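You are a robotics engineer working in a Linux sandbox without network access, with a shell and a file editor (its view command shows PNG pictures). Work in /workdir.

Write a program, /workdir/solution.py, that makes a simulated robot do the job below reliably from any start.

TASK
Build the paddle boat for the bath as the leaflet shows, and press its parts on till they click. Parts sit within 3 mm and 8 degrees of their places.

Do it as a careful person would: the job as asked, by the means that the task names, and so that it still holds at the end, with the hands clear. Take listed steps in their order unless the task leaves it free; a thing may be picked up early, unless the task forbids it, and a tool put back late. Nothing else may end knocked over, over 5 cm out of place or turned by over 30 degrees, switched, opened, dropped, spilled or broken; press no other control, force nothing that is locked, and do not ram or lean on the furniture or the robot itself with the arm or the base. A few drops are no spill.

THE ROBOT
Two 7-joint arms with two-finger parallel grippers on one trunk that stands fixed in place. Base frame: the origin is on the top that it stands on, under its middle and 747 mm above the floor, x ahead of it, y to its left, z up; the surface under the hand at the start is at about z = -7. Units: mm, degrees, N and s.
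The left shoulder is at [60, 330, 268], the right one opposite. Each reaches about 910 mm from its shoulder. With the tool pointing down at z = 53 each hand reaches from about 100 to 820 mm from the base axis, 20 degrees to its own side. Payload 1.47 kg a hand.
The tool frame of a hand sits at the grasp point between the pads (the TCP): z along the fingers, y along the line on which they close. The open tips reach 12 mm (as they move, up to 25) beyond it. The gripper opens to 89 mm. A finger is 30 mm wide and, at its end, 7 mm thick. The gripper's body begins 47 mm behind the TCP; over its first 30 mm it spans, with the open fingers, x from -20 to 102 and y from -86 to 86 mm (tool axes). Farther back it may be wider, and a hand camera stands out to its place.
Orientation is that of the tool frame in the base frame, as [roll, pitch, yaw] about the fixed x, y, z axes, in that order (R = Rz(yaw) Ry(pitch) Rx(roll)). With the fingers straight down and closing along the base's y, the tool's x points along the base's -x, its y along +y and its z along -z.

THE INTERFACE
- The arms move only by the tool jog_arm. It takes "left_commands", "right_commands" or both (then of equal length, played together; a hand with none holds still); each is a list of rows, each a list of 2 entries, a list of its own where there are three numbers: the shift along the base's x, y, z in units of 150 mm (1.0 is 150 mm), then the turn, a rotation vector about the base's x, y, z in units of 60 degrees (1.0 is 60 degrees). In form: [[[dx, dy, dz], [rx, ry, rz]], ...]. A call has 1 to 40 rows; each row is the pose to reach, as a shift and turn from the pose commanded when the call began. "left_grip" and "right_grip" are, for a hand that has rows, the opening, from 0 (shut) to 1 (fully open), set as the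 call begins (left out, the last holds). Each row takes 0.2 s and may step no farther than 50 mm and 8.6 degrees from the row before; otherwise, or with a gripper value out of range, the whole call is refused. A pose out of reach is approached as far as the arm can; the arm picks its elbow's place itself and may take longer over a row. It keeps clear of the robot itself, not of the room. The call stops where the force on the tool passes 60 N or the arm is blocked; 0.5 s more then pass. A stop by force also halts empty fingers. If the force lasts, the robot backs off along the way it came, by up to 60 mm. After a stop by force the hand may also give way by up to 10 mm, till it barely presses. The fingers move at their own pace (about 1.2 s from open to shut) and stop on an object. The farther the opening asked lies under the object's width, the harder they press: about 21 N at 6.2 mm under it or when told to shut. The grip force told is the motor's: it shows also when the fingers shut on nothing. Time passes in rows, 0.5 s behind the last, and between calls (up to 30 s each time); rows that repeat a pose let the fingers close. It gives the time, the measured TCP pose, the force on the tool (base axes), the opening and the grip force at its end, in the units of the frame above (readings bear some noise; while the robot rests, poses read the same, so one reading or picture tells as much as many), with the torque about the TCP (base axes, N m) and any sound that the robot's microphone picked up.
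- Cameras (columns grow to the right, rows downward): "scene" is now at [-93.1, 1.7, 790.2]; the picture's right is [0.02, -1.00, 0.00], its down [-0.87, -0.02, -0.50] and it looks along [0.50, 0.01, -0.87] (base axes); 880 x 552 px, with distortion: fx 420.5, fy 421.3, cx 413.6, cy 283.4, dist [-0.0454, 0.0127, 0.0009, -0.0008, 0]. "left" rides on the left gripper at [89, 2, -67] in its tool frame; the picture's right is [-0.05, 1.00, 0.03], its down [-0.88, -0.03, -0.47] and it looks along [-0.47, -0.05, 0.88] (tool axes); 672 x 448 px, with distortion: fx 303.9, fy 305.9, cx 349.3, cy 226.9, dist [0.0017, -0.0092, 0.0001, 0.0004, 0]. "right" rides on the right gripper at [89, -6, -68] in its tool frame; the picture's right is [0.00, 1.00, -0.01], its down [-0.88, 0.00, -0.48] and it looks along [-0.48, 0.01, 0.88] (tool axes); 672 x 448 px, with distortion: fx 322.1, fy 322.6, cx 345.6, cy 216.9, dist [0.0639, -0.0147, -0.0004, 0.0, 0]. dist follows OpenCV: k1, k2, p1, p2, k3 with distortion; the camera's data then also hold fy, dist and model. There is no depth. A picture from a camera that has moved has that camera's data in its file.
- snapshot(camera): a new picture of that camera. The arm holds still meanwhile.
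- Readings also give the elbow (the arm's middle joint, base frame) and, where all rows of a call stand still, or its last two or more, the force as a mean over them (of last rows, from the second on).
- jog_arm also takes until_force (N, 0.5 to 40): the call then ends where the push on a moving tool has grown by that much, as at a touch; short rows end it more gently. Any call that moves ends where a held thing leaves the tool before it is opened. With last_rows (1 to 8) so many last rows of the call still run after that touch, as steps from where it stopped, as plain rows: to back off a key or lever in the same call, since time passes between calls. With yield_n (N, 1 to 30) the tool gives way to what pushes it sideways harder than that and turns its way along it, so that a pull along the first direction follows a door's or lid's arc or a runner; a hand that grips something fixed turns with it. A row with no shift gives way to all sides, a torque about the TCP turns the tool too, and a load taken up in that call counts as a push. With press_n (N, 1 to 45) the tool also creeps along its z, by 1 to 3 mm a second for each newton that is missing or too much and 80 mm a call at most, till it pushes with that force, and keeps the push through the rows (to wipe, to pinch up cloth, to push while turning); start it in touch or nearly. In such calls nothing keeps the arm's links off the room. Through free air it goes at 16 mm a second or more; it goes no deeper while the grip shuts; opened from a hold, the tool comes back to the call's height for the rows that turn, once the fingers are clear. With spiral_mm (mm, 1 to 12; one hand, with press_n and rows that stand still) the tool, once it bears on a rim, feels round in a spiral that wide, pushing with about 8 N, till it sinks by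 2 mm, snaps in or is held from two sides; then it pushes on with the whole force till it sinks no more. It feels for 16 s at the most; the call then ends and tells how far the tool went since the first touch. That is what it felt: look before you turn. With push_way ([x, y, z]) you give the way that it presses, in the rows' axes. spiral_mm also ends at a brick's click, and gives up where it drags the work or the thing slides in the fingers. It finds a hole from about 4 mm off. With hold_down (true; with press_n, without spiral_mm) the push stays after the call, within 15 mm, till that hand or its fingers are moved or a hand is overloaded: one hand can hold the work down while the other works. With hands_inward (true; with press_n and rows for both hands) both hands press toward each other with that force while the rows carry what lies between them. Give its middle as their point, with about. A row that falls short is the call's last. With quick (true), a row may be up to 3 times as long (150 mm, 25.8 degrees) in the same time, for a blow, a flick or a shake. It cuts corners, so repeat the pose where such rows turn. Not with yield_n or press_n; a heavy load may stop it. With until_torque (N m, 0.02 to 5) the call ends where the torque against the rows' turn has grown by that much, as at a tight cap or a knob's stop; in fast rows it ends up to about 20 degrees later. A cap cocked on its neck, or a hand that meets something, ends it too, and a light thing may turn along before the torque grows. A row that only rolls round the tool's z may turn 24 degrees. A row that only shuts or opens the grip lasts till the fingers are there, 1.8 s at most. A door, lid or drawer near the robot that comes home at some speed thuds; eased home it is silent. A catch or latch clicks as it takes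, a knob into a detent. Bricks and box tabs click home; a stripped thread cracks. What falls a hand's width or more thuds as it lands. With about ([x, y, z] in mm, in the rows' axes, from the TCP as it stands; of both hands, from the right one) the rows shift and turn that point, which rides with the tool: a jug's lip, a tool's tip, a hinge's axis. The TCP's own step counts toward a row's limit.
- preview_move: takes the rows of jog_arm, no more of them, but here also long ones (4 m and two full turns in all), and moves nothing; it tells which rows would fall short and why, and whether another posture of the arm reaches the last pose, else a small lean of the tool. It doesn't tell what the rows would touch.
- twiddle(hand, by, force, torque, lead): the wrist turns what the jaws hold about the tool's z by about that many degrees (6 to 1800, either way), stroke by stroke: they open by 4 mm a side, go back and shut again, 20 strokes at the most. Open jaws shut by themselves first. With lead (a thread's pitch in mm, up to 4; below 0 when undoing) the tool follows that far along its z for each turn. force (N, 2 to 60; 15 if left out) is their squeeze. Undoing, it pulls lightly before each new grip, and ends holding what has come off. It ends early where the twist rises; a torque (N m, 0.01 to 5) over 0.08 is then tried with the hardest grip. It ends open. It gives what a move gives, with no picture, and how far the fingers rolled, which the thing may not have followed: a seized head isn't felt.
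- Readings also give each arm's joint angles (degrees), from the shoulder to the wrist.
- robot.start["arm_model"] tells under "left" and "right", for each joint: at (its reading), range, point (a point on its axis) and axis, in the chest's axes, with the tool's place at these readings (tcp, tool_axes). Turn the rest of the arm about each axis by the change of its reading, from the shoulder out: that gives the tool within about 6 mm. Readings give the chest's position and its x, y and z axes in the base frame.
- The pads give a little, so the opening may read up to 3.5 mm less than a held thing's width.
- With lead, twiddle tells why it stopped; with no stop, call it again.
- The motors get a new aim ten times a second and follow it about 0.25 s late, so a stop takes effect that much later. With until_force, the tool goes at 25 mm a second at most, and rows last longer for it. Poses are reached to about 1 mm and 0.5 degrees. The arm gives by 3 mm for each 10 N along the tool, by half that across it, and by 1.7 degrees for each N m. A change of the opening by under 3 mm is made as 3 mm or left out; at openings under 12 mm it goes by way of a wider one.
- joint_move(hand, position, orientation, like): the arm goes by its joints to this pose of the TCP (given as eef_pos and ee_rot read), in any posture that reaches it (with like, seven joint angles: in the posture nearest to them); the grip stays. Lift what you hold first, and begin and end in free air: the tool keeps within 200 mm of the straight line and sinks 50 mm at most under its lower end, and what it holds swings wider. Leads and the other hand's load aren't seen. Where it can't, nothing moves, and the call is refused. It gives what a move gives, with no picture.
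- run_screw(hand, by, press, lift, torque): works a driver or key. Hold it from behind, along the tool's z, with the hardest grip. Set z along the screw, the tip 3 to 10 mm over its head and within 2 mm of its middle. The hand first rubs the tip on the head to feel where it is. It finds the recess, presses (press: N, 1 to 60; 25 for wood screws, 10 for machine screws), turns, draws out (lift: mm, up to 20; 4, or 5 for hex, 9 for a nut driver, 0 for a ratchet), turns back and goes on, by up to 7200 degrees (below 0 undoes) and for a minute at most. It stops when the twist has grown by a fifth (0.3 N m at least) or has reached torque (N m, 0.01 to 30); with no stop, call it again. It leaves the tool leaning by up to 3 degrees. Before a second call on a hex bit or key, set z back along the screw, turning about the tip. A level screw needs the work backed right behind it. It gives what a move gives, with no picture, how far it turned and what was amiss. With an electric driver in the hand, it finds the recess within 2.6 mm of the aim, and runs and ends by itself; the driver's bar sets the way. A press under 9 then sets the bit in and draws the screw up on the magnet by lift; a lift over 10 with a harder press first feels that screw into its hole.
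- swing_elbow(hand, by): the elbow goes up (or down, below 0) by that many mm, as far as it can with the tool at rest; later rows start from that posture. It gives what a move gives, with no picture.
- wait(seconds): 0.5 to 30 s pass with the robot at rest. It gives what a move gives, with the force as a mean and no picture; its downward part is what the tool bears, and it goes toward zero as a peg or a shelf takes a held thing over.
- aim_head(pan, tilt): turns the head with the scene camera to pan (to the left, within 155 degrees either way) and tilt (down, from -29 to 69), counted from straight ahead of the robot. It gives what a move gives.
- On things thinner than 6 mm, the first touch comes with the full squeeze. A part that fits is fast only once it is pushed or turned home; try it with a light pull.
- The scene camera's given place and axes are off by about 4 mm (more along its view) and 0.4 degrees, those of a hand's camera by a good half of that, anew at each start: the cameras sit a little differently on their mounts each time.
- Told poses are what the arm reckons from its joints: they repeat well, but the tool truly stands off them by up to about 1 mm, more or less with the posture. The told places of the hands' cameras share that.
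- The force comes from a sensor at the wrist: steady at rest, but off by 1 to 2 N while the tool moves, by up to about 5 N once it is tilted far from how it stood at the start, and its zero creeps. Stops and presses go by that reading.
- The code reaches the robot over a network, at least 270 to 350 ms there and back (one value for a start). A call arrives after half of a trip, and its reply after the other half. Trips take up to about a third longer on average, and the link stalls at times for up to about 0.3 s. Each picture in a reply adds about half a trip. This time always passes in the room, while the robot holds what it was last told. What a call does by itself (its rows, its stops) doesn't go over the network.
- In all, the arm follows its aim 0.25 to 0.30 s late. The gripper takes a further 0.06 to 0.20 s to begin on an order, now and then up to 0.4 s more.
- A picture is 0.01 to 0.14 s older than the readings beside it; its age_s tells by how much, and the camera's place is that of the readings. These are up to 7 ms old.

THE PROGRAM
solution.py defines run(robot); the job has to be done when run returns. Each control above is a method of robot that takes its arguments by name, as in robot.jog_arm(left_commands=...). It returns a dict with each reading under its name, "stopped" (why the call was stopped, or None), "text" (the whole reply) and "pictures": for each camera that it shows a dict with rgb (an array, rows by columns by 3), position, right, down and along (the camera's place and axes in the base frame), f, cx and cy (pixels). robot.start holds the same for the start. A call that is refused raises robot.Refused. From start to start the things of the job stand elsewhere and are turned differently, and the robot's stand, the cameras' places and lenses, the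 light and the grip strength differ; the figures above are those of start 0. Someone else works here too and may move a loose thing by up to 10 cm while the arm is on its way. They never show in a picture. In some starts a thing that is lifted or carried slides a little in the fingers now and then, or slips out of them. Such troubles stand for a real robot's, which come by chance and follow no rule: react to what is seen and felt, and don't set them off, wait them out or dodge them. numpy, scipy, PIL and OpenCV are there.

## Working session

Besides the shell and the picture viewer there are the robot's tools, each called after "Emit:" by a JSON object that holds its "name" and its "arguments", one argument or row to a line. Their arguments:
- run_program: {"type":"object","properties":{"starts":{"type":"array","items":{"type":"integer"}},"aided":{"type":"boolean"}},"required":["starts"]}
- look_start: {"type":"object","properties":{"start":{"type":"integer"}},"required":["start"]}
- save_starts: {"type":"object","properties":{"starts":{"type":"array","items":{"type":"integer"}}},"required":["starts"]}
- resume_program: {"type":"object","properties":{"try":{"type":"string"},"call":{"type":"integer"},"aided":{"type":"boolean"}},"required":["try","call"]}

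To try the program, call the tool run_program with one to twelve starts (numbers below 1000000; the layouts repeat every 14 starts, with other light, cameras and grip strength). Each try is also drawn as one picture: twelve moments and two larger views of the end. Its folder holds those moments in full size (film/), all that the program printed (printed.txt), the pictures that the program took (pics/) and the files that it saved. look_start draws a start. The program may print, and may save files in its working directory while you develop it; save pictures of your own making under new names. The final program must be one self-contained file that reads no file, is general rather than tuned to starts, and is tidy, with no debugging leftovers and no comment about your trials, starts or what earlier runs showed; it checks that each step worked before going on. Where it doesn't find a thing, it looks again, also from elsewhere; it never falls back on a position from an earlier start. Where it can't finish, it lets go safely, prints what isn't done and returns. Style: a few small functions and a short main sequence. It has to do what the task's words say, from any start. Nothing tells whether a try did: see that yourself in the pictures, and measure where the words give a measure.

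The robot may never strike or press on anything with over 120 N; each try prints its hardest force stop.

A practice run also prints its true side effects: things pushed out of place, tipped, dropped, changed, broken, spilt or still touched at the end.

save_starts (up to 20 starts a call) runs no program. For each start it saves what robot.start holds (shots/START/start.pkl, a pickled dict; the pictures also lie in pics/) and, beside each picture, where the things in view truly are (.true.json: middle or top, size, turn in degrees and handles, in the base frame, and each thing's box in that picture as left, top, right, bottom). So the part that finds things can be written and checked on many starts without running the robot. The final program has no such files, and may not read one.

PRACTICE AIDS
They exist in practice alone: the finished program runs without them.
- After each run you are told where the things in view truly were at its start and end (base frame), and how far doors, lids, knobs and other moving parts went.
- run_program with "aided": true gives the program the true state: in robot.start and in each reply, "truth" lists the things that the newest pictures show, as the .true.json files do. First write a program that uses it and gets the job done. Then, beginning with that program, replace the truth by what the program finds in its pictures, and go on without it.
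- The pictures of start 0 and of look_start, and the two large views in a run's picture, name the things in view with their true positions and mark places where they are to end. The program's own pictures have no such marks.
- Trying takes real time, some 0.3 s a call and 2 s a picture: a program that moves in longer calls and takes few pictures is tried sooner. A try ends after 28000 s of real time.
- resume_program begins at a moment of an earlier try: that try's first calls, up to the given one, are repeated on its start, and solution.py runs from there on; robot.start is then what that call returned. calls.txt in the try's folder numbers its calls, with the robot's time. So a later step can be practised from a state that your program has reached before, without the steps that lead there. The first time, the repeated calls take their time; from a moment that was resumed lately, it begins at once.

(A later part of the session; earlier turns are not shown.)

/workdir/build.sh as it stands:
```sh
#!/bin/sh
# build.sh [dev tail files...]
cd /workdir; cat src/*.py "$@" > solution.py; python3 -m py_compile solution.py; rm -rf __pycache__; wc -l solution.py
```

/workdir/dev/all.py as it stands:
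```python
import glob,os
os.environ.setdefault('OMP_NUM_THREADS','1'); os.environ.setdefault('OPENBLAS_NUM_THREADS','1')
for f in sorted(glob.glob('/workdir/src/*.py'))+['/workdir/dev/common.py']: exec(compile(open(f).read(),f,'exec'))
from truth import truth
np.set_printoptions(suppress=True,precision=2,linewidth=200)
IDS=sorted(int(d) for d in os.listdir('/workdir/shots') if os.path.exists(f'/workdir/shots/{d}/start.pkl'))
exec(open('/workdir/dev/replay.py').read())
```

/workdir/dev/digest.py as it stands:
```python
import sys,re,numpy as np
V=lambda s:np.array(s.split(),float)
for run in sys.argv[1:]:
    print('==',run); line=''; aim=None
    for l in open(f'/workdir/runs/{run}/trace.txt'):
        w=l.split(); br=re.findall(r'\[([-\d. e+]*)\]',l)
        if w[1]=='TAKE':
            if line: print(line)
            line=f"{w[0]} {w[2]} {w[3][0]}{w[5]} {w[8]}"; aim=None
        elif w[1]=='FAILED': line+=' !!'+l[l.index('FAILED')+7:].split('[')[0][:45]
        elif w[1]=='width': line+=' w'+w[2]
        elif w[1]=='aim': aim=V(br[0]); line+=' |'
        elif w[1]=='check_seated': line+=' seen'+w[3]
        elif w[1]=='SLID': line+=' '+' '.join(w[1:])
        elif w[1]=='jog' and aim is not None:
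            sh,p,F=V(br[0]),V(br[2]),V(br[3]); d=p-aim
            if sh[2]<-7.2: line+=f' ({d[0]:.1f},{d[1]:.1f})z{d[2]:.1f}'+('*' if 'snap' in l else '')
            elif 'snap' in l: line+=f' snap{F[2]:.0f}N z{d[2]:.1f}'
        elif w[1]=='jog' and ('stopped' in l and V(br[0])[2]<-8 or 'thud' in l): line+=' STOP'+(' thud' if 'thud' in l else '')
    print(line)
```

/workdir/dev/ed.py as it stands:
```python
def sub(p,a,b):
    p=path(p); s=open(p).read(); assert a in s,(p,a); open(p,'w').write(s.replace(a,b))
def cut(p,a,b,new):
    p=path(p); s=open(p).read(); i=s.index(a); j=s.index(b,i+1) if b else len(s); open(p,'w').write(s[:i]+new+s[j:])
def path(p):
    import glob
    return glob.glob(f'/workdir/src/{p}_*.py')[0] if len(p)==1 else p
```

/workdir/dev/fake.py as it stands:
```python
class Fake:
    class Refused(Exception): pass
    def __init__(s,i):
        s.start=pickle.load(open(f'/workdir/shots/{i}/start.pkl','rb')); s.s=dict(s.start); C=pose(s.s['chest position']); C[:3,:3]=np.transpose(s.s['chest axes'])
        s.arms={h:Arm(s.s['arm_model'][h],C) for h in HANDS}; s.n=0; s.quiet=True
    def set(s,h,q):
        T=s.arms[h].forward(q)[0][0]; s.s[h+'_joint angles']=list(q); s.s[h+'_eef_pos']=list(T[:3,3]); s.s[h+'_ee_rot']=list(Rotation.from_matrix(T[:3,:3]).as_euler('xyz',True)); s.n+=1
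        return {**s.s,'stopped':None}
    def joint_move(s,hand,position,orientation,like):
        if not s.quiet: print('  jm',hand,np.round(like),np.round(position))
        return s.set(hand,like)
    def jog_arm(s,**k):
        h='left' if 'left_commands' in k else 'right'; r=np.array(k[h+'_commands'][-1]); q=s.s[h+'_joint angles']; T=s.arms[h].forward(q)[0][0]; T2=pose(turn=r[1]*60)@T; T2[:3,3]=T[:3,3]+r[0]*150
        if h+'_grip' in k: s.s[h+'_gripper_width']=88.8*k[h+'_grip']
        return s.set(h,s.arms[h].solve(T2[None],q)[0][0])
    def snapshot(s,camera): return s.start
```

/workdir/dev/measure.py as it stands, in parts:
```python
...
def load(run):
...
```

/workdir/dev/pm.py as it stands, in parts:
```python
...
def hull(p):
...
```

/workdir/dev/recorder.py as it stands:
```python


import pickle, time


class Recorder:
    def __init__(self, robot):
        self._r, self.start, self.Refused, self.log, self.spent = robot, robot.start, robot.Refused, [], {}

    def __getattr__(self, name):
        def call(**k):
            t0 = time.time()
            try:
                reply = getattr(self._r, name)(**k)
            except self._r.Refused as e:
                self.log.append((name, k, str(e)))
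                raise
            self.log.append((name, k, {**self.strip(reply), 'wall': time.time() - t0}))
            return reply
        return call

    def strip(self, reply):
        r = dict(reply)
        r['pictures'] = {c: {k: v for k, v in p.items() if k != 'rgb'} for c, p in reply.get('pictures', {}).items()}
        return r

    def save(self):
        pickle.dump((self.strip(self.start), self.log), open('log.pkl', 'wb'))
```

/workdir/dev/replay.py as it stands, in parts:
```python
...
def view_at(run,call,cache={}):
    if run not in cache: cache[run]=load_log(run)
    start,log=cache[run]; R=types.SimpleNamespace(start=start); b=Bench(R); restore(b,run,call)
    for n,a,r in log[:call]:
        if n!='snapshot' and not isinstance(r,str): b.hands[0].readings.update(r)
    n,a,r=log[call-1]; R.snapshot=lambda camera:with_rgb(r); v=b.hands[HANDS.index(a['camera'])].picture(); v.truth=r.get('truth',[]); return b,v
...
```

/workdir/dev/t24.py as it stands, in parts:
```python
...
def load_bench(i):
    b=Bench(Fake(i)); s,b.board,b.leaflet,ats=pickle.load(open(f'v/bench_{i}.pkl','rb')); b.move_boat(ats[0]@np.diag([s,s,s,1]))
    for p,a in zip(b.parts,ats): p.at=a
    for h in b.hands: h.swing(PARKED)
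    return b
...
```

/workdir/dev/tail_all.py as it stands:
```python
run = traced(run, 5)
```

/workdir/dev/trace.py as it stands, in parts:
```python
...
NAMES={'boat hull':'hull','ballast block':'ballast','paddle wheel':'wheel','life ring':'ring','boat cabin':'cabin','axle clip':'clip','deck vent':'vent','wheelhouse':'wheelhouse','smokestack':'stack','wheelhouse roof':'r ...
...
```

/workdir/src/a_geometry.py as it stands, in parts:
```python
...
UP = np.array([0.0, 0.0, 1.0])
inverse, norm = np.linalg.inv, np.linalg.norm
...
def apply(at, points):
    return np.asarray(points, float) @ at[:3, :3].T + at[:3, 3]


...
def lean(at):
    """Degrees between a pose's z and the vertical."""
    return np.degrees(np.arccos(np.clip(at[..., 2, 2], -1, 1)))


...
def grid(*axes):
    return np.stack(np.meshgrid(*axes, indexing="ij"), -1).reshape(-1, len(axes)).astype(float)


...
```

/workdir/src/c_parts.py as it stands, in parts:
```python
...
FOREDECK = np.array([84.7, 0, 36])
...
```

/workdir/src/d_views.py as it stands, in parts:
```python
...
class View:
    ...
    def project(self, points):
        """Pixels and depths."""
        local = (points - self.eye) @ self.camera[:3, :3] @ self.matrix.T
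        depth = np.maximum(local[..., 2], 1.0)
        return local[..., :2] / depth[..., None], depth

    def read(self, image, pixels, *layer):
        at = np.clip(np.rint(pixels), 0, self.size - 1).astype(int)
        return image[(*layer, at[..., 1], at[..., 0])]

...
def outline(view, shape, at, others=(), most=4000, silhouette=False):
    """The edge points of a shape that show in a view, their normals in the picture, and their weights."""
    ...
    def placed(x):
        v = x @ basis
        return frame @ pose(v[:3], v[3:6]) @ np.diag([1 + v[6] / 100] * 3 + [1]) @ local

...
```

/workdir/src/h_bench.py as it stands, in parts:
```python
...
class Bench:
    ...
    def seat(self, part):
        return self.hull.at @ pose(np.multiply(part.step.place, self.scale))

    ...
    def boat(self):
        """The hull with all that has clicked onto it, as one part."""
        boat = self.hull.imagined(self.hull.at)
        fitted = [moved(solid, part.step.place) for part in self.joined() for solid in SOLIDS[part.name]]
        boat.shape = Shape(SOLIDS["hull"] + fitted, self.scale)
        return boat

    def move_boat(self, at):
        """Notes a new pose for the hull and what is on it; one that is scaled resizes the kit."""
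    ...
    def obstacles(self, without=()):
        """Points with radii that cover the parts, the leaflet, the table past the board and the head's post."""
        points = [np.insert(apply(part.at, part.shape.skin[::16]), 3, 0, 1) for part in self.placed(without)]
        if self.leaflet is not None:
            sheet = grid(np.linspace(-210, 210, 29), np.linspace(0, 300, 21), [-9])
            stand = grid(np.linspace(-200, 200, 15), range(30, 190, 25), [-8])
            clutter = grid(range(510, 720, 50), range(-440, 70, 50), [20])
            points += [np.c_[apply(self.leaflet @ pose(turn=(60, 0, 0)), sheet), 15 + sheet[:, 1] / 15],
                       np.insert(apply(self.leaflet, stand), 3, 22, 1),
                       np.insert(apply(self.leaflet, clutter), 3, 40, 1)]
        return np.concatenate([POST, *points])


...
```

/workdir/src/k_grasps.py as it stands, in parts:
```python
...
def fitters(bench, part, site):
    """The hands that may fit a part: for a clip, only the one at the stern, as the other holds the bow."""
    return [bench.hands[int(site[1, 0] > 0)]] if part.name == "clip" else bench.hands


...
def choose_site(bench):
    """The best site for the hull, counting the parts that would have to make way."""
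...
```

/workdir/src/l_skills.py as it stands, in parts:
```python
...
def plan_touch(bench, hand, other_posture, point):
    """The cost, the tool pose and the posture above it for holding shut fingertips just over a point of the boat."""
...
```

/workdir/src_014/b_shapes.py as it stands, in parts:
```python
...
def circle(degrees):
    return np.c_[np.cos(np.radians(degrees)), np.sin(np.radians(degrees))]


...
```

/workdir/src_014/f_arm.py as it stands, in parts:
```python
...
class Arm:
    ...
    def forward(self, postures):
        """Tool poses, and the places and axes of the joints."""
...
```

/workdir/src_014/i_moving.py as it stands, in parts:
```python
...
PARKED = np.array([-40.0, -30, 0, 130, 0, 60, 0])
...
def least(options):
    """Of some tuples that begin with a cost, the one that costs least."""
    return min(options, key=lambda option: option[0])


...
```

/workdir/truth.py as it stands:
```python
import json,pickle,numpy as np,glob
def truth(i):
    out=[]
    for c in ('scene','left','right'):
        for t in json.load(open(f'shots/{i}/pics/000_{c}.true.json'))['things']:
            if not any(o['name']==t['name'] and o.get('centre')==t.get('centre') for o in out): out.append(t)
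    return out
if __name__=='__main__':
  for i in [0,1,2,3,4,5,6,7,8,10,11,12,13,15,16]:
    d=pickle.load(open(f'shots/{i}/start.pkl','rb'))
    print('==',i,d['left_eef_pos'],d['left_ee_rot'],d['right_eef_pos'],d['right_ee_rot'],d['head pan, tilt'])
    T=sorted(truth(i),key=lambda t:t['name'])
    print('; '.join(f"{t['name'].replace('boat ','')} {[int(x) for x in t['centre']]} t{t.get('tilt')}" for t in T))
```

View /workdir/v/a.png

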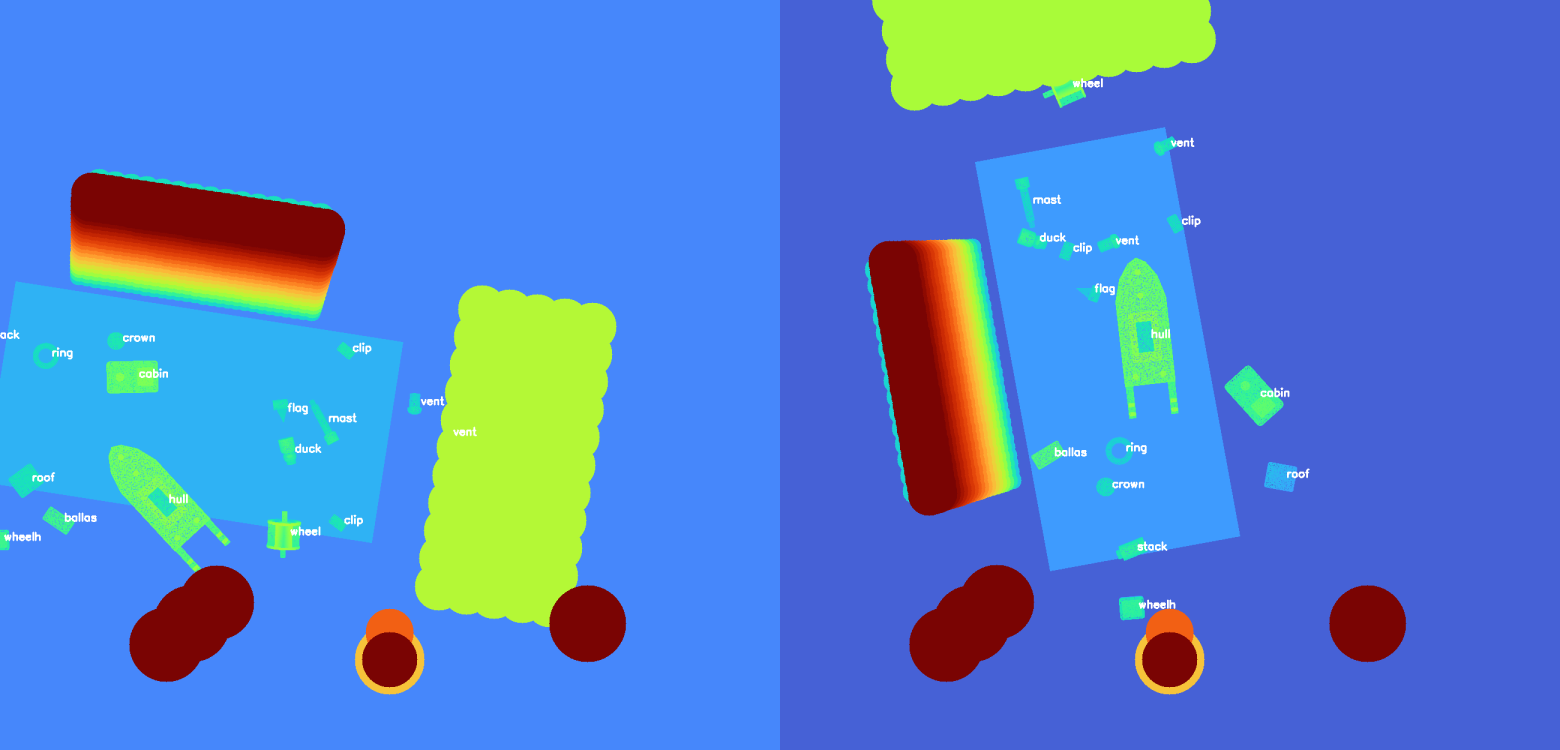

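View /workdir/v/b.png

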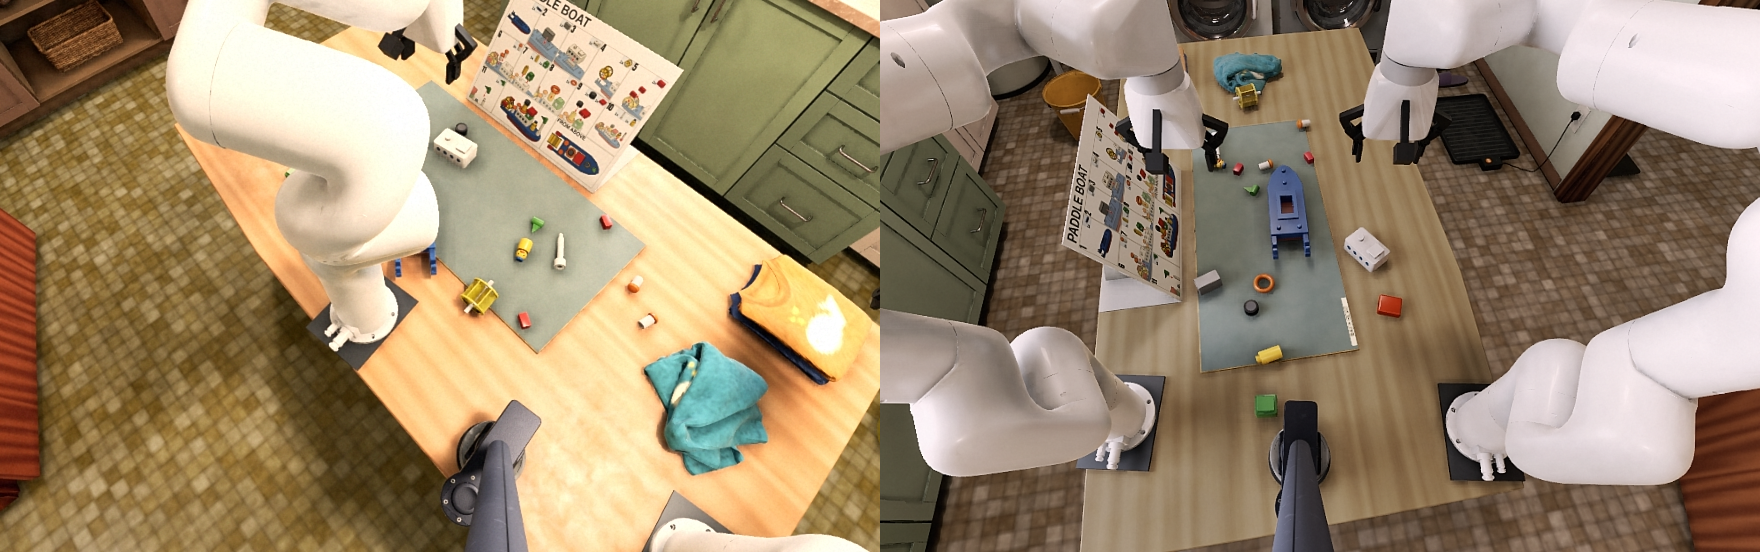

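```bash
cd /workdir && python3 - <<'E'
exec(open('dev/ed.py').read())
sub('h','''            clutter = grid(range(510, 720, 50), range(-440, 70, 50), [20])
''','''            clutter = apply(self.leaflet, grid(range(510, 720, 50), range(-440, 70, 50), [20]))
            clutter = clutter[cdist(clutter, [part.middle for part in self.placed()]).min(1) > 85]
''')
sub('h','''                       np.insert(apply(self.leaflet, stand), 3, 22, 1),
                       np.insert(apply(self.leaflet, clutter), 3, 40, 1)]''','''                       np.insert(apply(self.leaflet, stand), 3, 22, 1), np.insert(clutter, 3, 40, 1)]''')
E
cat > dev/t35.py <<'E'
exec(open('/workdir/dev/all.py').read())
for i in sorted(IDS,key=lambda i:i%14):
    T=[t for t in truth(i) if t['name'] in NAMES and 'centre' in t]
    d=sorted([(round(min(np.hypot(t['centre'][0]-60,t['centre'][1]-y) for y in(-330,330))),NAMES[t['name']]) for t in T])
    print(i%14,i,len(T),d[:1],d[-3:])
E
python3 dev/t35.py
```

```text
0 0 16 [(268, 'wheelhouse')] [(740, 'clip'), (860, 'vent'), (910, 'wheel')]
0 28 16 [(268, 'wheelhouse')] [(740, 'clip'), (863, 'vent'), (874, 'wheel')]
0 42 16 [(268, 'wheelhouse')] [(740, 'clip'), (866, 'vent'), (905, 'wheel')]
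0 56 16 [(268, 'wheelhouse')] [(740, 'clip'), (866, 'vent'), (908, 'wheel')]
1 1 16 [(223, 'hull')] [(491, 'mast'), (504, 'wheel'), (607, 'wheelhouse')]
1 15 14 [(223, 'hull')] [(491, 'mast'), (504, 'wheel'), (607, 'wheelhouse')]
2 2 16 [(278, 'roof')] [(752, 'wheel'), (799, 'vent'), (819, 'clip')]
2 16 16 [(278, 'roof')] [(752, 'wheel'), (796, 'vent'), (819, 'clip')]
2 5000 16 [(278, 'roof')] [(752, 'wheel'), (797, 'vent'), (819, 'clip')]
3 3 16 [(164, 'ballast')] [(481, 'stack'), (485, 'ring'), (542, 'roof')]
3 17 16 [(164, 'ballast')] [(481, 'stack'), (485, 'ring'), (542, 'roof')]
3 5001 14 [(214, 'hull')] [(470, 'mast'), (485, 'ring'), (542, 'roof')]
3 654321 15 [(214, 'hull')] [(481, 'stack'), (485, 'ring'), (542, 'roof')]
4 4 16 [(179, 'ring')] [(625, 'clip'), (667, 'duck'), (675, 'wheel')]
4 18 16 [(179, 'ring')] [(625, 'clip'), (667, 'duck'), (675, 'wheel')]
4 123456 16 [(179, 'ring')] [(625, 'clip'), (667, 'duck'), (675, 'wheel')]
5 5 16 [(122, 'vent')] [(474, 'wheelhouse'), (480, 'stack'), (496, 'roof')]
5 19 14 [(137, 'vent')] [(474, 'wheelhouse'), (480, 'stack'), (497, 'roof')]
6 6 16 [(148, 'wheelhouse')] [(740, 'clip'), (800, 'vent'), (843, 'clip')]
6 20 16 [(148, 'wheelhouse')] [(740, 'clip'), (802, 'vent'), (843, 'clip')]
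7 7 16 [(139, 'clip')] [(480, 'roof'), (482, 'stack'), (543, 'wheelhouse')]
7 21 16 [(139, 'clip')] [(480, 'roof'), (482, 'stack'), (543, 'wheelhouse')]
7 1001 16 [(138, 'clip')] [(480, 'roof'), (482, 'stack'), (543, 'wheelhouse')]
7 77777 16 [(138, 'clip')] [(480, 'roof'), (482, 'stack'), (543, 'wheelhouse')]
8 8 16 [(320, 'ring')] [(754, 'vent'), (798, 'mast'), (810, 'clip')]
8 22 16 [(320, 'ring')] [(754, 'vent'), (798, 'mast'), (810, 'clip')]
8 1002 16 [(320, 'ring')] [(755, 'vent'), (798, 'mast'), (810, 'clip')]
10 10 15 [(208, 'hull')] [(508, 'ring'), (522, 'clip'), (590, 'stack')]
10 24 15 [(208, 'hull')] [(508, 'ring'), (522, 'clip'), (590, 'stack')]
10 1004 16 [(208, 'hull')] [(508, 'ring'), (522, 'clip'), (590, 'stack')]
11 11 16 [(107, 'clip')] [(436, 'wheelhouse'), (437, 'vent'), (498, 'stack')]
11 25 16 [(107, 'clip')] [(436, 'wheelhouse'), (438, 'vent'), (498, 'stack')]
11 1005 16 [(107, 'clip')] [(436, 'wheelhouse'), (437, 'vent'), (498, 'stack')]
12 12 16 [(260, 'roof')] [(742, 'clip'), (765, 'mast'), (817, 'vent')]
12 26 16 [(260, 'roof')] [(742, 'clip'), (765, 'mast'), (816, 'vent')]
13 13 16 [(103, 'clip')] [(443, 'roof'), (446, 'stack'), (468, 'mast')]
13 27 16 [(102, 'clip')] [(443, 'roof'), (446, 'stack'), (467, 'mast')]
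```

```bash
cd /workdir && cat > dev/t36.py <<'E'
__name__='x'; exec(open('dev/t24.py').read())
from scipy.optimize import minimize
b=load_bench(0); h=b.hands[0]; A=h.arm; print(A.low,A.high,b.scale)
w=b.parts[3]; print(w.middle)
for i in (0,28,42,56): print([(t['centre'],t['yaw'],t['size']) for t in truth(i) if t['name']=='paddle wheel'],[(t['name'],t['centre'],t['size']) for t in truth(i) if 'centre' in t and t['centre'][0]>960 and t['centre'][2]>-10 and t['name']!='paddle wheel'][:2])
for skew in (0,10,20,33,45):
  row=[]
  for ln in (50,60,70,76,85):
    def f(q):
        T=A.forward(q)[0][0]; tip=apply(T,[0,0,23]); r=(tip-A.shoulder)[:2]; z=T[:3,2]
        sk=np.degrees(np.arctan2(np.cross(np.r_[r,0],np.r_[z[:2],0])[2],r@z[:2]))
        return -norm(r)+3*(lean(-T)-ln)**2+(tip[2]-30)**2+3*(sk-skew)**2+3e3*T[2,1]**2
    best=min((minimize(f,q0,bounds=list(zip(A.low,A.high))) for q0 in ([0,80,0,20,0,0,0],[0,80,0,20,60,30,-60],[0,80,0,20,-60,30,60],[0,80,0,20,60,-30,-60],[0,80,0,20,-60,-30,60])),key=lambda r:r.fun)
    row.append((ln,round(-best.fun)))
  print(skew,row,best.x.round())
E
python3 dev/t36.py
```

```text
[-170. -111. -170.    2. -170.  -90. -170.] [170. 113. 170. 176. 170. 173. 170.] 1.0486906959559985
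[955.78 172.27  23.34]
[([956.0, 172.0, 23.0], 23.0, [58.0, 82.0, 58.0])] []
[([916.0, 154.0, 22.0], -158.0, [58.0, 82.0, 58.0])] []
[([951.0, 169.0, 23.0], 23.0, [58.0, 82.0, 58.0])] []
[([955.0, 176.0, 23.0], 25.0, [58.0, 82.0, 58.0])] []
0 [(50, 893), (60, 898), (70, 891), (76, 885), (85, 896)] [ -0.  93.  18.  23. 170.  20.  -9.]
10 [(50, 891), (60, 898), (70, 897), (76, 896), (85, 898)] [  -0.  111. -132.   23.   -0.    0.  -44.]
20 [(50, 885), (60, 894), (70, 897), (76, 897), (85, 896)] [   0.  110. -111.   23.   -0.   12.  -62.]
33 [(50, 868), (60, 878), (70, 882), (76, 882), (85, 878)] [ -0. 109. -99.  23.  -0.  28. -70.]
45 [(50, 843), (60, 851), (70, 853), (76, 852), (85, 845)] [ -0. 108. -92.  23.  -0.  44. -73.]
```

```bash
cd /workdir && cat > dev/t37.py <<'E'
__name__='x'; exec(open('dev/t24.py').read())
for i,s in zip(map(int,sys.argv[1:]),itertools.cycle((0.93,1.08))):
    b=load_bench(i); site=choose_site(b); b.move_boat(site@np.diag([s/b.scale]*3+[1])); out=[]
    for p in b.parts[1:]: p.at=None
    t0=time.time(); out.append('deck '+'/'.join(f'{plan_touch(b,h,PARKED,FOREDECK*b.scale)[0]:.0f}' for h in b.hands))
    for p in b.parts[1:]:
        p.at=b.seat(p)
        if not p.step.drop:
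            top = p.shape.dust[norm(p.shape.dust[:, :2], axis=1) < 2, 2].max(); point = np.multiply(p.step.place, b.scale) + UP * top
            R=[plan_touch(b,h,PARKED,point) for h in fitters(b,p,site)]; loc=inverse(b.hull.at)@least(R)[2]
            out.append(p.name+' '+'/'.join(f'{r[0]:.0f}' for r in R)+(f' {(loc[:2,3]-point[:2]).round(1)}' if norm(loc[:2,3]-point[:2])>1 else ''))
        p.mounted=True
    print(i,s,'; '.join(out),round(time.time()-t0))
E
(python3 dev/t37.py 0 1 3 4 5 > v/o1.txt 2>&1 &  python3 dev/t37.py 6 7 10 11 12 13 > v/o2.txt 2>&1; wait); cat v/o1.txt v/o2.txt
```

```text
0 0.93 deck 16/19; cabin 33/34 [-2.5 -2.5]; clip 22; clip 23; vent 13/12; vent 13/13; stack 12/13; wheelhouse 11/13; crown 12/13; roof 11/13; duck 14/16; mast 10/14; flag 10/14 4
1 1.08 deck 15/16; cabin 24/27 [-2.5 -0. ]; clip 15; clip 18; vent 10/14; vent 11/15; stack 11/14; wheelhouse 11/13; crown 11/14; roof 11/13; duck 12/13; mast 12/12; flag 12/12 4
3 0.93 deck 16/20; cabin 28/33 [-2.5  0. ]; clip 14; clip 17; vent 9/17; vent 10/17; stack 9/16; wheelhouse 10/15; crown 9/16; roof 10/15; duck 13/17; mast 11/13; flag 11/13 4
4 1.08 deck 13/17; cabin 25/26 [-2.5  0. ]; clip 17; clip 17; vent 12/12; vent 12/12; stack 12/12; wheelhouse 11/13; crown 12/12; roof 11/13; duck 10/14; mast 10/15; flag 9/15 4
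5 0.93 deck 16/21; cabin 29/32 [-2.5 -0. ]; clip 23 [0.  2.5]; clip 22 [ 0.  -2.5]; vent 12/13; vent 11/13; stack 11/13; wheelhouse 10/14; crown 11/13; roof 10/14; duck 13/17; mast 9/15; flag 9/15 4
6 0.93 deck 16/16; cabin 31/30 [-2.5  0. ]; clip 22; clip 21; vent 14/13; vent 14/11; stack 14/11; wheelhouse 13/12; crown 14/11; roof 13/12; duck 15/15; mast 12/12; flag 12/12 4
7 1.08 deck 18/19; cabin 22/25; clip 19; clip 18; vent 12/13; vent 11/13; stack 11/14; wheelhouse 11/14; crown 11/14; roof 11/14; duck 12/15; mast 11/17; flag 10/17 4
10 0.93 deck 16/20; cabin 29/32 [-2.5  0. ]; clip 23; clip 22 [ 0.  -2.5]; vent 12/13; vent 12/13; stack 11/13; wheelhouse 11/14; crown 11/13; roof 11/14; duck 13/17; mast 10/15; flag 9/15 4
11 1.08 deck 14/19; cabin 25/28 [-2.5  0. ]; clip 20; clip 19; vent 14/14; vent 12/14; stack 12/14; wheelhouse 11/15; crown 12/14; roof 11/15; duck 11/16; mast 9/17; flag 9/17 4
12 0.93 deck 17/21; cabin 30/32 [-2.5  0. ]; clip 17; clip 23; vent 13/12; vent 13/13; stack 12/13; wheelhouse 12/14; crown 12/13; roof 12/14; duck 14/18; mast 10/17; flag 11/25 4
13 1.08 deck 25/19; cabin 26/27 [-2.5  0. ]; clip 19; clip 18; vent 13/14; vent 12/13; stack 12/14; wheelhouse 13/14; crown 12/14; roof 12/14; duck 16/15; mast 14/16; flag 13/16 4
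```

```bash
cd /workdir && sed -i 's/traced(run, 5)/traced(run, 7)/' dev/tail_all.py && ./build.sh dev/recorder.py dev/trace.py dev/tail_all.py && python3 -m pyflakes solution.py; python3 - <<'E'
s=open('/workdir/dev/digest.py').read()
s=s.replace("        elif w[1]=='SLID'","        elif w[1]=='HOME': line+=' HOME'; aim=None; z0=None\n        elif w[1]=='level': line+=' level'+str(V(br[0]))\n        elif w[1]=='jog' and 'HOME' in line:\n            p,F=V(br[2]),V(br[3]); z0=p if z0 is None else z0\n            if 'snap' in l: line+=f' snap{F[2]:.0f}N {(p-z0).round(1)}'\n        elif w[1]=='SLID'")
open('/workdir/dev/digest.py','w').write(s)
E
```

```text
1867 solution.py
python3.13: No module named pyflakes
```

Emit:
{"name": "run_program", "arguments": {
  "starts": [16,27],
  "aided": true
}}

```text
start 16: the program ran to its end; ended at 1810 s after 871 calls; force stops 0; side effects: none; picture: runs/015_start16/film.png
truly, at the start (base frame, mm): boat hull middle [530.0, -60.0, 27.0], turned 1.0 degrees; ballast block middle [467.0, 23.0, 20.0], turned 111.0 degrees; paddle wheel middle [756.0, -44.0, 31.0], turned -1.0 degrees; life ring middle [362.0, -120.0, 11.0], turned -79.0 degrees; boat cabin middle [330.0, 20.0, 24.0], turned -59.0 degrees; axle clip middle [835.0, -64.0, 12.0], turned -88.0 degrees; axle clip middle [716.0, -128.0, 12.0], turned 166.0 degrees; deck vent middle [661.0, 104.0, 15.0], turned 103.0 degrees; deck vent middle [818.0, 86.0, 15.0], turned -48.0 degrees; wheelhouse middle [219.0, 101.0, 20.0], turned 48.0 degrees; smokestack middle [257.0, 0.0, 16.0], turned 128.0 degrees; wheelhouse roof middle [247.0, -124.0, 12.0], turned 174.0 degrees; smokestack crown middle [404.0, -142.0, 12.0], turned -6.0 degrees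; duck captain middle [554.0, -223.0, 10.0], turned -164.0 degrees; boat mast middle [600.0, 12.0, 13.0], turned 122.0 degrees; boat flag middle [685.0, 36.0, 12.0], turned -76.0 degrees
truly, at the end (base frame, mm): boat hull middle [488.0, -35.0, 27.0], turned 105.0 degrees; paddle wheel middle [515.0, -137.0, 37.0], turned 105.0 degrees; life ring middle [492.0, -54.0, 75.0], turned -141.0 degrees; boat cabin middle [488.0, -35.0, 58.0], turned 105.0 degrees; axle clip middle [484.0, -144.0, 50.0], turned 104.0 degrees; axle clip middle [545.0, -128.0, 50.0], turned 104.0 degrees; deck vent middle [482.0, -95.0, 55.0], turned 97.0 degrees; deck vent middle [522.0, -85.0, 55.0], turned -73.0 degrees; wheelhouse middle [482.0, -15.0, 84.0], turned 105.0 degrees; smokestack middle [493.0, -54.0, 91.0], turned 0.0 degrees; wheelhouse roof middle [482.0, -15.0, 100.0], turned 105.0 degrees; smokestack crown middle [493.0, -54.0, 114.0], turned -95.0 degrees; duck captain middle [472.0, 25.0, 60.0], turned 106.0 degrees; boat mast middle [463.0, 58.0, 76.0], turned -2.0 degrees; boat flag middle [466.0, 49.0, 116.0], turned 107.0 degrees; boat leaflet middle [523.0, 306.0, 128.0], turned -1.0 degrees
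309 it found no way there; nothing moved
690 the duck doesn't slide on
wall 2189 cpu 296

start 27: the program ran to its end; ended at 755 s after 331 calls; force stops 0; side effects: none; picture: runs/015_start27/film.png
truly, at the start (base frame, mm): boat hull middle [238.0, 361.0, 24.0], turned -75.0 degrees; ballast block middle [82.0, 588.0, 9.0], turned 13.0 degrees; paddle wheel middle [195.0, 103.0, 29.0], turned -127.0 degrees; life ring middle [441.0, 480.0, 5.0], turned 162.0 degrees; boat cabin middle [210.0, 567.0, 21.0], turned 118.0 degrees; axle clip middle [135.0, 399.0, 0.0], turned -83.0 degrees; axle clip middle [299.0, 80.0, 7.0], turned 159.0 degrees; deck vent middle [326.0, 418.0, 10.0], turned 40.0 degrees; deck vent middle [446.0, 258.0, 10.0], turned -138.0 degrees; wheelhouse middle [126.0, 708.0, 12.0], turned -49.0 degrees; smokestack middle [394.0, 625.0, 12.0], turned 180.0 degrees; wheelhouse roof middle [320.0, 689.0, 7.0], turned 75.0 degrees; smokestack crown middle [158.0, 452.0, 7.0], turned -69.0 degrees; duck captain middle [417.0, 160.0, 12.0], turned -86.0 degrees; boat mast middle [409.0, 19.0, 5.0], turned -74.0 degrees; boat flag middle [418.0, 354.0, 8.0], turned 150.0 degrees
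truly, at the end (base frame, mm): boat hull middle [282.0, 132.0, 24.0], turned 90.0 degrees; paddle wheel middle [338.0, 521.0, 29.0], turned 90.0 degrees; life ring middle [441.0, 480.0, 5.0], turned 162.0 degrees; boat cabin middle [282.0, 132.0, 59.0], turned 90.0 degrees; axle clip middle [135.0, 399.0, 0.0], turned -83.0 degrees; deck vent middle [326.0, 418.0, 10.0], turned 40.0 degrees; deck vent middle [446.0, 258.0, 10.0], turned -138.0 degrees; wheelhouse middle [126.0, 708.0, 12.0], turned -49.0 degrees; smokestack middle [394.0, 625.0, 12.0], turned 180.0 degrees; wheelhouse roof middle [320.0, 689.0, 7.0], turned 75.0 degrees; smokestack crown middle [158.0, 452.0, 7.0], turned -69.0 degrees; duck captain middle [417.0, 160.0, 12.0], turned -86.0 degrees; boat mast middle [409.0, 19.0, 5.0], turned -74.0 degrees; boat flag middle [418.0, 354.0, 8.0], turned 150.0 degrees; bath boat board middle [315.0, 370.0, -4.0], turned -87.0 degrees; teal pajama top middle [328.0, -208.0, 14.0], its own corners (two of the hem, then the upper outer ends) [[353.0, -257.0, -5.0], [321.0, -204.0, -6.0], [388.0, -172.0, -7.0], [215.0, -258.0, -6.0]], the middle of its top edge [290.0, -164.0, -6.0], 22% lying open
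107 something is in the way
118 something is in the way
129 something is in the way
242 the boat has moved
268 the boat has moved
294 the boat has moved
320 the boat has moved
enough
wall 828 cpu 178
```

```bash
cd /workdir && python3 dev/digest.py 015_start16 015_start27 | cut -c1-300; sed -n '/^10[0-9] /p;/^23[0-9] /p;/^24[0-3] /p' runs/015_start27/trace.txt | cut -c1-190
```

```text
== 015_start16
66 ballast r16 0/0
78 hull r6 10/10 level[-0.9  0.9 -0.9]
108 ballast r13 0/0 | (0.1,-0.3)z-0.1 seen0.78
128 cabin r5 0/0 | (0.4,0.3)z1.7 HOME snap33N [-0.1 -0.1 -1.5]
164 wheel r8 10/0 | (0.1,0.1)z0.0 seen0.46
186 clip r29 30/30
203 clip r22 0/0 | (0.3,0.4)z1.9 HOME snap14N [ 0.3 -0.3 -1.9]
251 clip r22 0/0 | (0.7,-0.1)z1.5 HOME snap23N [ 0.4 -0.4 -1.3]
299 vent r35 55/30 !!it found no way there; nothing moved 
323 vent r38 44/40
340 vent l14 0/0 | (0.5,-0.6)z1.6 snap4N z0.5
365 vent l46 45/40 STOP
383 vent r18 0/0 | (-0.1,-0.1)z1.5 snap6N z0.2
410 stack r28 50/40
428 stack l6 0/0 | (0.3,-0.7)z6.4 (0.5,-1.2)z6.4 (0.0,0.4)z7.0 (-0.3,-0.5)z6.5 (0.8,-0.2)z6.6 (-0.3,-1.6)z7.5 (0.8,0.6)z6.8 (-1.0,0.3)z1.8 snap12N z0.7
476 wheelhouse r6 0/0 | (0.4,0.1)z1.1 HOME snap41N [ 0.1 -0.1 -1.6]
517 ring l29 0/0 | (-0.4,0.2)z-0.3 seen0.85
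540 crown l16 0/0 | (0.5,-0.4)z5.4 (0.0,-1.1)z2.3 snap12N z1.0
567 roof l14 0/0 | (0.3,-0.2)z1.7 snap8N z0.6
590 duck r149 1/1
608 duck l294 0/0
627 duck l445 1/1
643 duck r85 68/30 | (0.3,0.2)z5.4 (-0.2,0.9)z5.9 (0.5,-0.1)z5.4 (1.0,0.6)z5.9 (-0.8,-0.2)z6.0 (0.7,1.8)z6.5 (-0.5,-1.0)z5.8 (1.6,0.1)z7.5 (-0.4,-0.5)z5.9 (-1.3,2.3)z7.5 (0.9,-1.3)z6.5 !!the duck doesn't slide on  (-177.7,-153.8)z-36.3
707 duck r85 69/30
724 duck l17 0/0 | (0.6,0.0)z1.0 HOME snap23N [ 0.2  0.  -1.2]
763 mast r45 54/40
783 mast l5 0/0 | (0.5,-0.1)z1.1 HOME snap22N [-0.2  0.2 -1.5]
821 flag l79 47/40 | (-0.1,-0.4)z9.4 (-0.8,-0.6)z8.9 (0.3,0.2)z9.5 (0.1,0.8)z8.7 (0.3,-1.3)z10.0 (-1.0,0.6)z2.3 HOME snap32N [ 0.4  0.4 -2. ]
== 015_start27
68 wheel l20 10/10
86 clip r21 0/0
101 hull l18 40/40 STOP !!something is in the way 
114 hull l19 40/40 STOP !!something is in the way 
125 hull l20 40/40 STOP !!something is in the way 
136 hull l19 30/30 STOP level[-0.3  0.2 -0.8]
173 ballast l19 10/9 | (-0.2,-0.1)z0.1 seen0.68
196 cabin l11 0/1 | (-0.3,-0.6)z2.7 HOME snap29N [ 0.3  0.3 -1.4]
231 wheel l8 0/1 !!the boat has moved 
257 wheel l9 0/1 !!the boat has moved 
283 wheel l9 0/1 !!the boat has moved 
309 wheel l9 0/1 !!the boat has moved 
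101 TAKE hull left cost 18 (7,1) lean 40/40 w 29.2 [238.4 360.7  24.3] L0 -> [280.7 133.8  -0.4] L0 t 243.4
105    grip_part hull 0.52 [0.  0.4 0. ] [ 0.  0. -0.] err [0.4 0.1 0.3] lean 0/0
107      jog l [ -0.6   1.5 -75.3] [0.2 0.1 0.2] -> [263.3 382.9  55.8] F [-0.4 -0.9  3.9] 45.6  stopped in row 16 (left hand): the force
107 FAILED something is in the way ['holding', 'grip_part', 'lower']
231 TAKE wheel left cost 8 (1,0) lean 0/1 w 47.1 [338.1 519.5  28.2] L0 -> [283.2  11.4   5.5] L1 t 522.7
233    grip_part wheel 0.62 [-0.1 -0.5 -0. ] [0. 0. 0.] err [-0.   0.  -0.8] lean 0/0
240    follow_held wheel 0.57 [-0.   0.2  0. ] [ 0. -0. -0.] err [ 0.1  0.  -0.7] lean 1/1
240    fit_boat hull 0.57 [-0.1  0.7  0. ] [ 0.  -0.   0.1] err [ 0.1  0.5 -0.8] lean 1/0
242    follow_held wheel 0.53 [-0.2  0.1 -0. ] [-0.  0.  0.] err [ 0.5  0.3 -0.4] lean 1/1
242    fit_boat hull 0.17 [0.5 0.1 0. ] [-0.  -0.  -0.3] err [ 0.6  0.6 -0.8] lean 1/0
242 FAILED the boat has moved ['mount', 'fit_on', 'take_aim']
```

View /workdir/runs/015_start16/film.png

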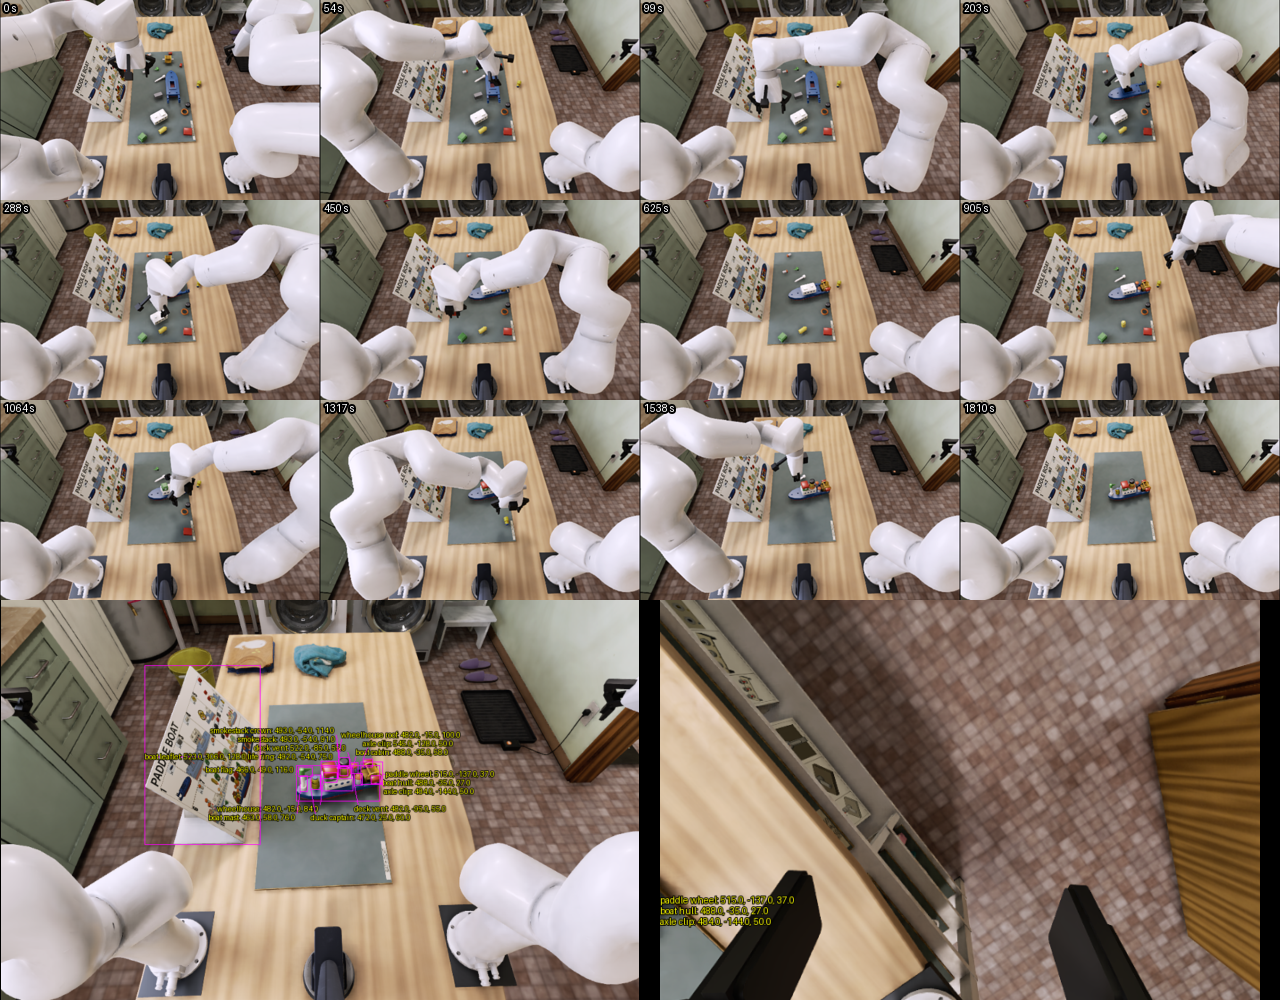

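```bash
cd /workdir && cat > dev/t38.py <<'E'
import pickle,numpy as np,re,sys
np.set_printoptions(suppress=True,precision=1,linewidth=200)
run=sys.argv[1]; s,l=pickle.load(open(f'runs/{run}/log.pkl','rb'))
for x in open(f'runs/{run}/trace.txt'):
    w=x.split()
    if w[1]=='TAKE': name,h=w[2],w[3]
    if w[1]=='aim' and name in sys.argv[2:]:
        k=int(w[0]); aim=np.array(re.findall(r'\[(.*)\]',x)[0].split(),float); print(name,k,l[k-2][2][h+'_eef_pos']-aim); cum=np.zeros(3)+l[k-2][2][h+'_eef_pos']-aim
        for n,a,r in l[k:k+11]:
            if n!='jog_arm' or h+'_grip' in a: break
            c=np.array(a[h+'_commands'][-1][0])*150; print('   ',c,'->',r[h+'_eef_pos']-aim,'S' if r['stopped'] else '',np.array(r[h+'_wrist_force']))
E
python3 dev/t38.py 015_start16 stack crown; python3 - <<'E'
import pickle,numpy as np
s,l=pickle.load(open('/workdir/runs/015_start16/log.pkl','rb'))
for n,a,r in l[304:313]: print(n,{k:np.round(v).tolist() for k,v in a.items() if k in('like','position')},r if isinstance(r,str) else r.get('right_joint angles'))
E
cat > dev/t39.py <<'E'
exec(open('/workdir/dev/all.py').read())
ims=[]
for call in (105,240,242):
    b,v=view_at('015_start27',call); im=v.rgb[...,::-1].copy(); B=b.boat()
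    pts,n,w=outline(v,B.shape,B.at)
    for q in v.project(apply(B.at,pts))[0]: cv2.circle(im,tuple(np.int32(np.rint(q))),0,(255,0,255),-1)
    ims.append(im)
cv2.imwrite('v/a.png',np.hstack(ims))
E
python3 dev/t39.py; grep -h "^1[1-4][0-9] .*jog" runs/015_start27/trace.txt | cut -c1-150
```

```text
stack 441 [ 0.7  1.2 17.8]
    [-0.7 -1.2 -6.8] -> [-0.4 -0.8 11.6]  [ 0.5 -0.3  0.2]
    [  0.4   0.8 -11.6] -> [ 0.3 -0.7  6.4] S [ 0.7  0.  -0.1]
    [0.  0.  3.6] -> [ 0.  -0.5 10.5]  [ 0.7  0.  -0.1]
    [ 0.4 -0.7  0.5] -> [ 0.1 -0.5 10.1]  [ 0.7 -0.1 -0.1]
    [  0.3  -0.7 -10.1] -> [ 0.5 -1.2  6.4] S [0.4 0.1 0.2]
    [0.  0.  3.6] -> [ 1.1 -1.2 10.3]  [ 0.6 -0.1  0. ]
    [-1.4  2.3  0.7] -> [-0.5  0.8 11.2]  [ 0.5 -0.3  0.1]
    [  0.2   0.3 -11.2] -> [0.  0.4 7. ] S [ 1.  -0.6  0.7]
    [0. 0. 3.] -> [-1.1  1.9  9.9]  [ 0.8 -0.1 -0.1]
    [-0.  -2.3  1.1] -> [-0.7 -1.  11.2]  [0.6 0.  0.1]
    [ -0.4   0.6 -11.2] -> [-0.3 -0.5  6.5] S [ 0.6 -0.3  0.6]
crown 550 [-0.6 -0.2 17.2]
    [ 0.6  0.2 -7.2] -> [ 0.3 -0.2  9.3]  [ 0.7  0.1 -0.6]
    [-0.3  0.2 -9.3] -> [ 0.5 -0.4  5.4] S [ 0.5  0.1 -0.7]
    [0.  0.  3.6] -> [ 0.5 -0.1  9.3]  [ 0.6  0.3 -0.7]
    [-0.2 -1.1  0.7] -> [ 0.7 -1.3 10.5]  [ 0.6  0.1 -0.7]
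    [ -0.4   0.1 -10.5] -> [ 0.  -1.1  2.3] S [0.4 0.4 0.4]
    [ 0.  0. -2.] -> [ 0.2 -1.1  2.2]  [-0.6  1.1  3.1]
    [-0.9  0.3 -3.2] -> [ 0.3 -1.   2.1]  [0.1 0.6 6.4]
    [-1.6  0.1 -5.1] -> [ 0. -1.  1.]  [-0.9  2.5 12.3]
    [ 2.5 -0.3  9. ] -> [ 0.1 -0.5  1.1]  [0.4 0.7 0.5]
jog_arm {} [18.5, 60.1, 4.5, 58.6, 57.1, 66.7, -109.5]
jog_arm {} [18.4, 68.3, 5.8, 55.4, 57.0, 63.4, -113.4]
jog_arm {} [18.4, 68.2, 5.8, 55.5, 57.0, 63.4, -113.5]
jog_arm {} [17.9, 59.8, 5.9, 59.1, 55.4, 66.0, -108.8]
joint_move {'position': [621.0, 107.0, 116.0], 'like': [29.0, 54.0, 1.0, 60.0, 32.0, 66.0, 84.0]} it found no way there; nothing moved
jog_arm {} [17.8, 59.4, 5.9, 59.0, 55.3, 66.2, -108.5]
joint_move {'position': [665.0, 87.0, 111.0], 'like': [20.0, 60.0, 2.0, 58.0, 59.0, 68.0, -110.0]} [17.5, 60.2, 6.3, 58.5, 55.6, 66.2, -109.1]
jog_arm {} [18.5, 68.6, 5.1, 55.1, 58.2, 63.8, -114.2]
jog_arm {} [18.7, 68.3, 4.9, 55.4, 57.9, 63.7, -113.9]
118      jog l [ -0.1  -0.5 -75.2] [ 0.2  0.  -0.2] -> [263.7 380.   55.4] F [ 0.2 -1.1  4. ] 45.2  stopped in row 16 (left hand): the force
129      jog l [  0.3   0.2 -74.9] [0.2 0.1 0. ] -> [262.2 383.8  53.7] F [-0.4 -1.2  4.3] 46.0  stopped in row 15 (left hand): the force
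146      jog l [  0.5  -0.4 -76.3] [-0.9 -0.4  0.1] -> [252.7 121.6  50.4] F [ 0.   0.  -1.2] 28.9  stopped in row 16 (left hand): the force
```

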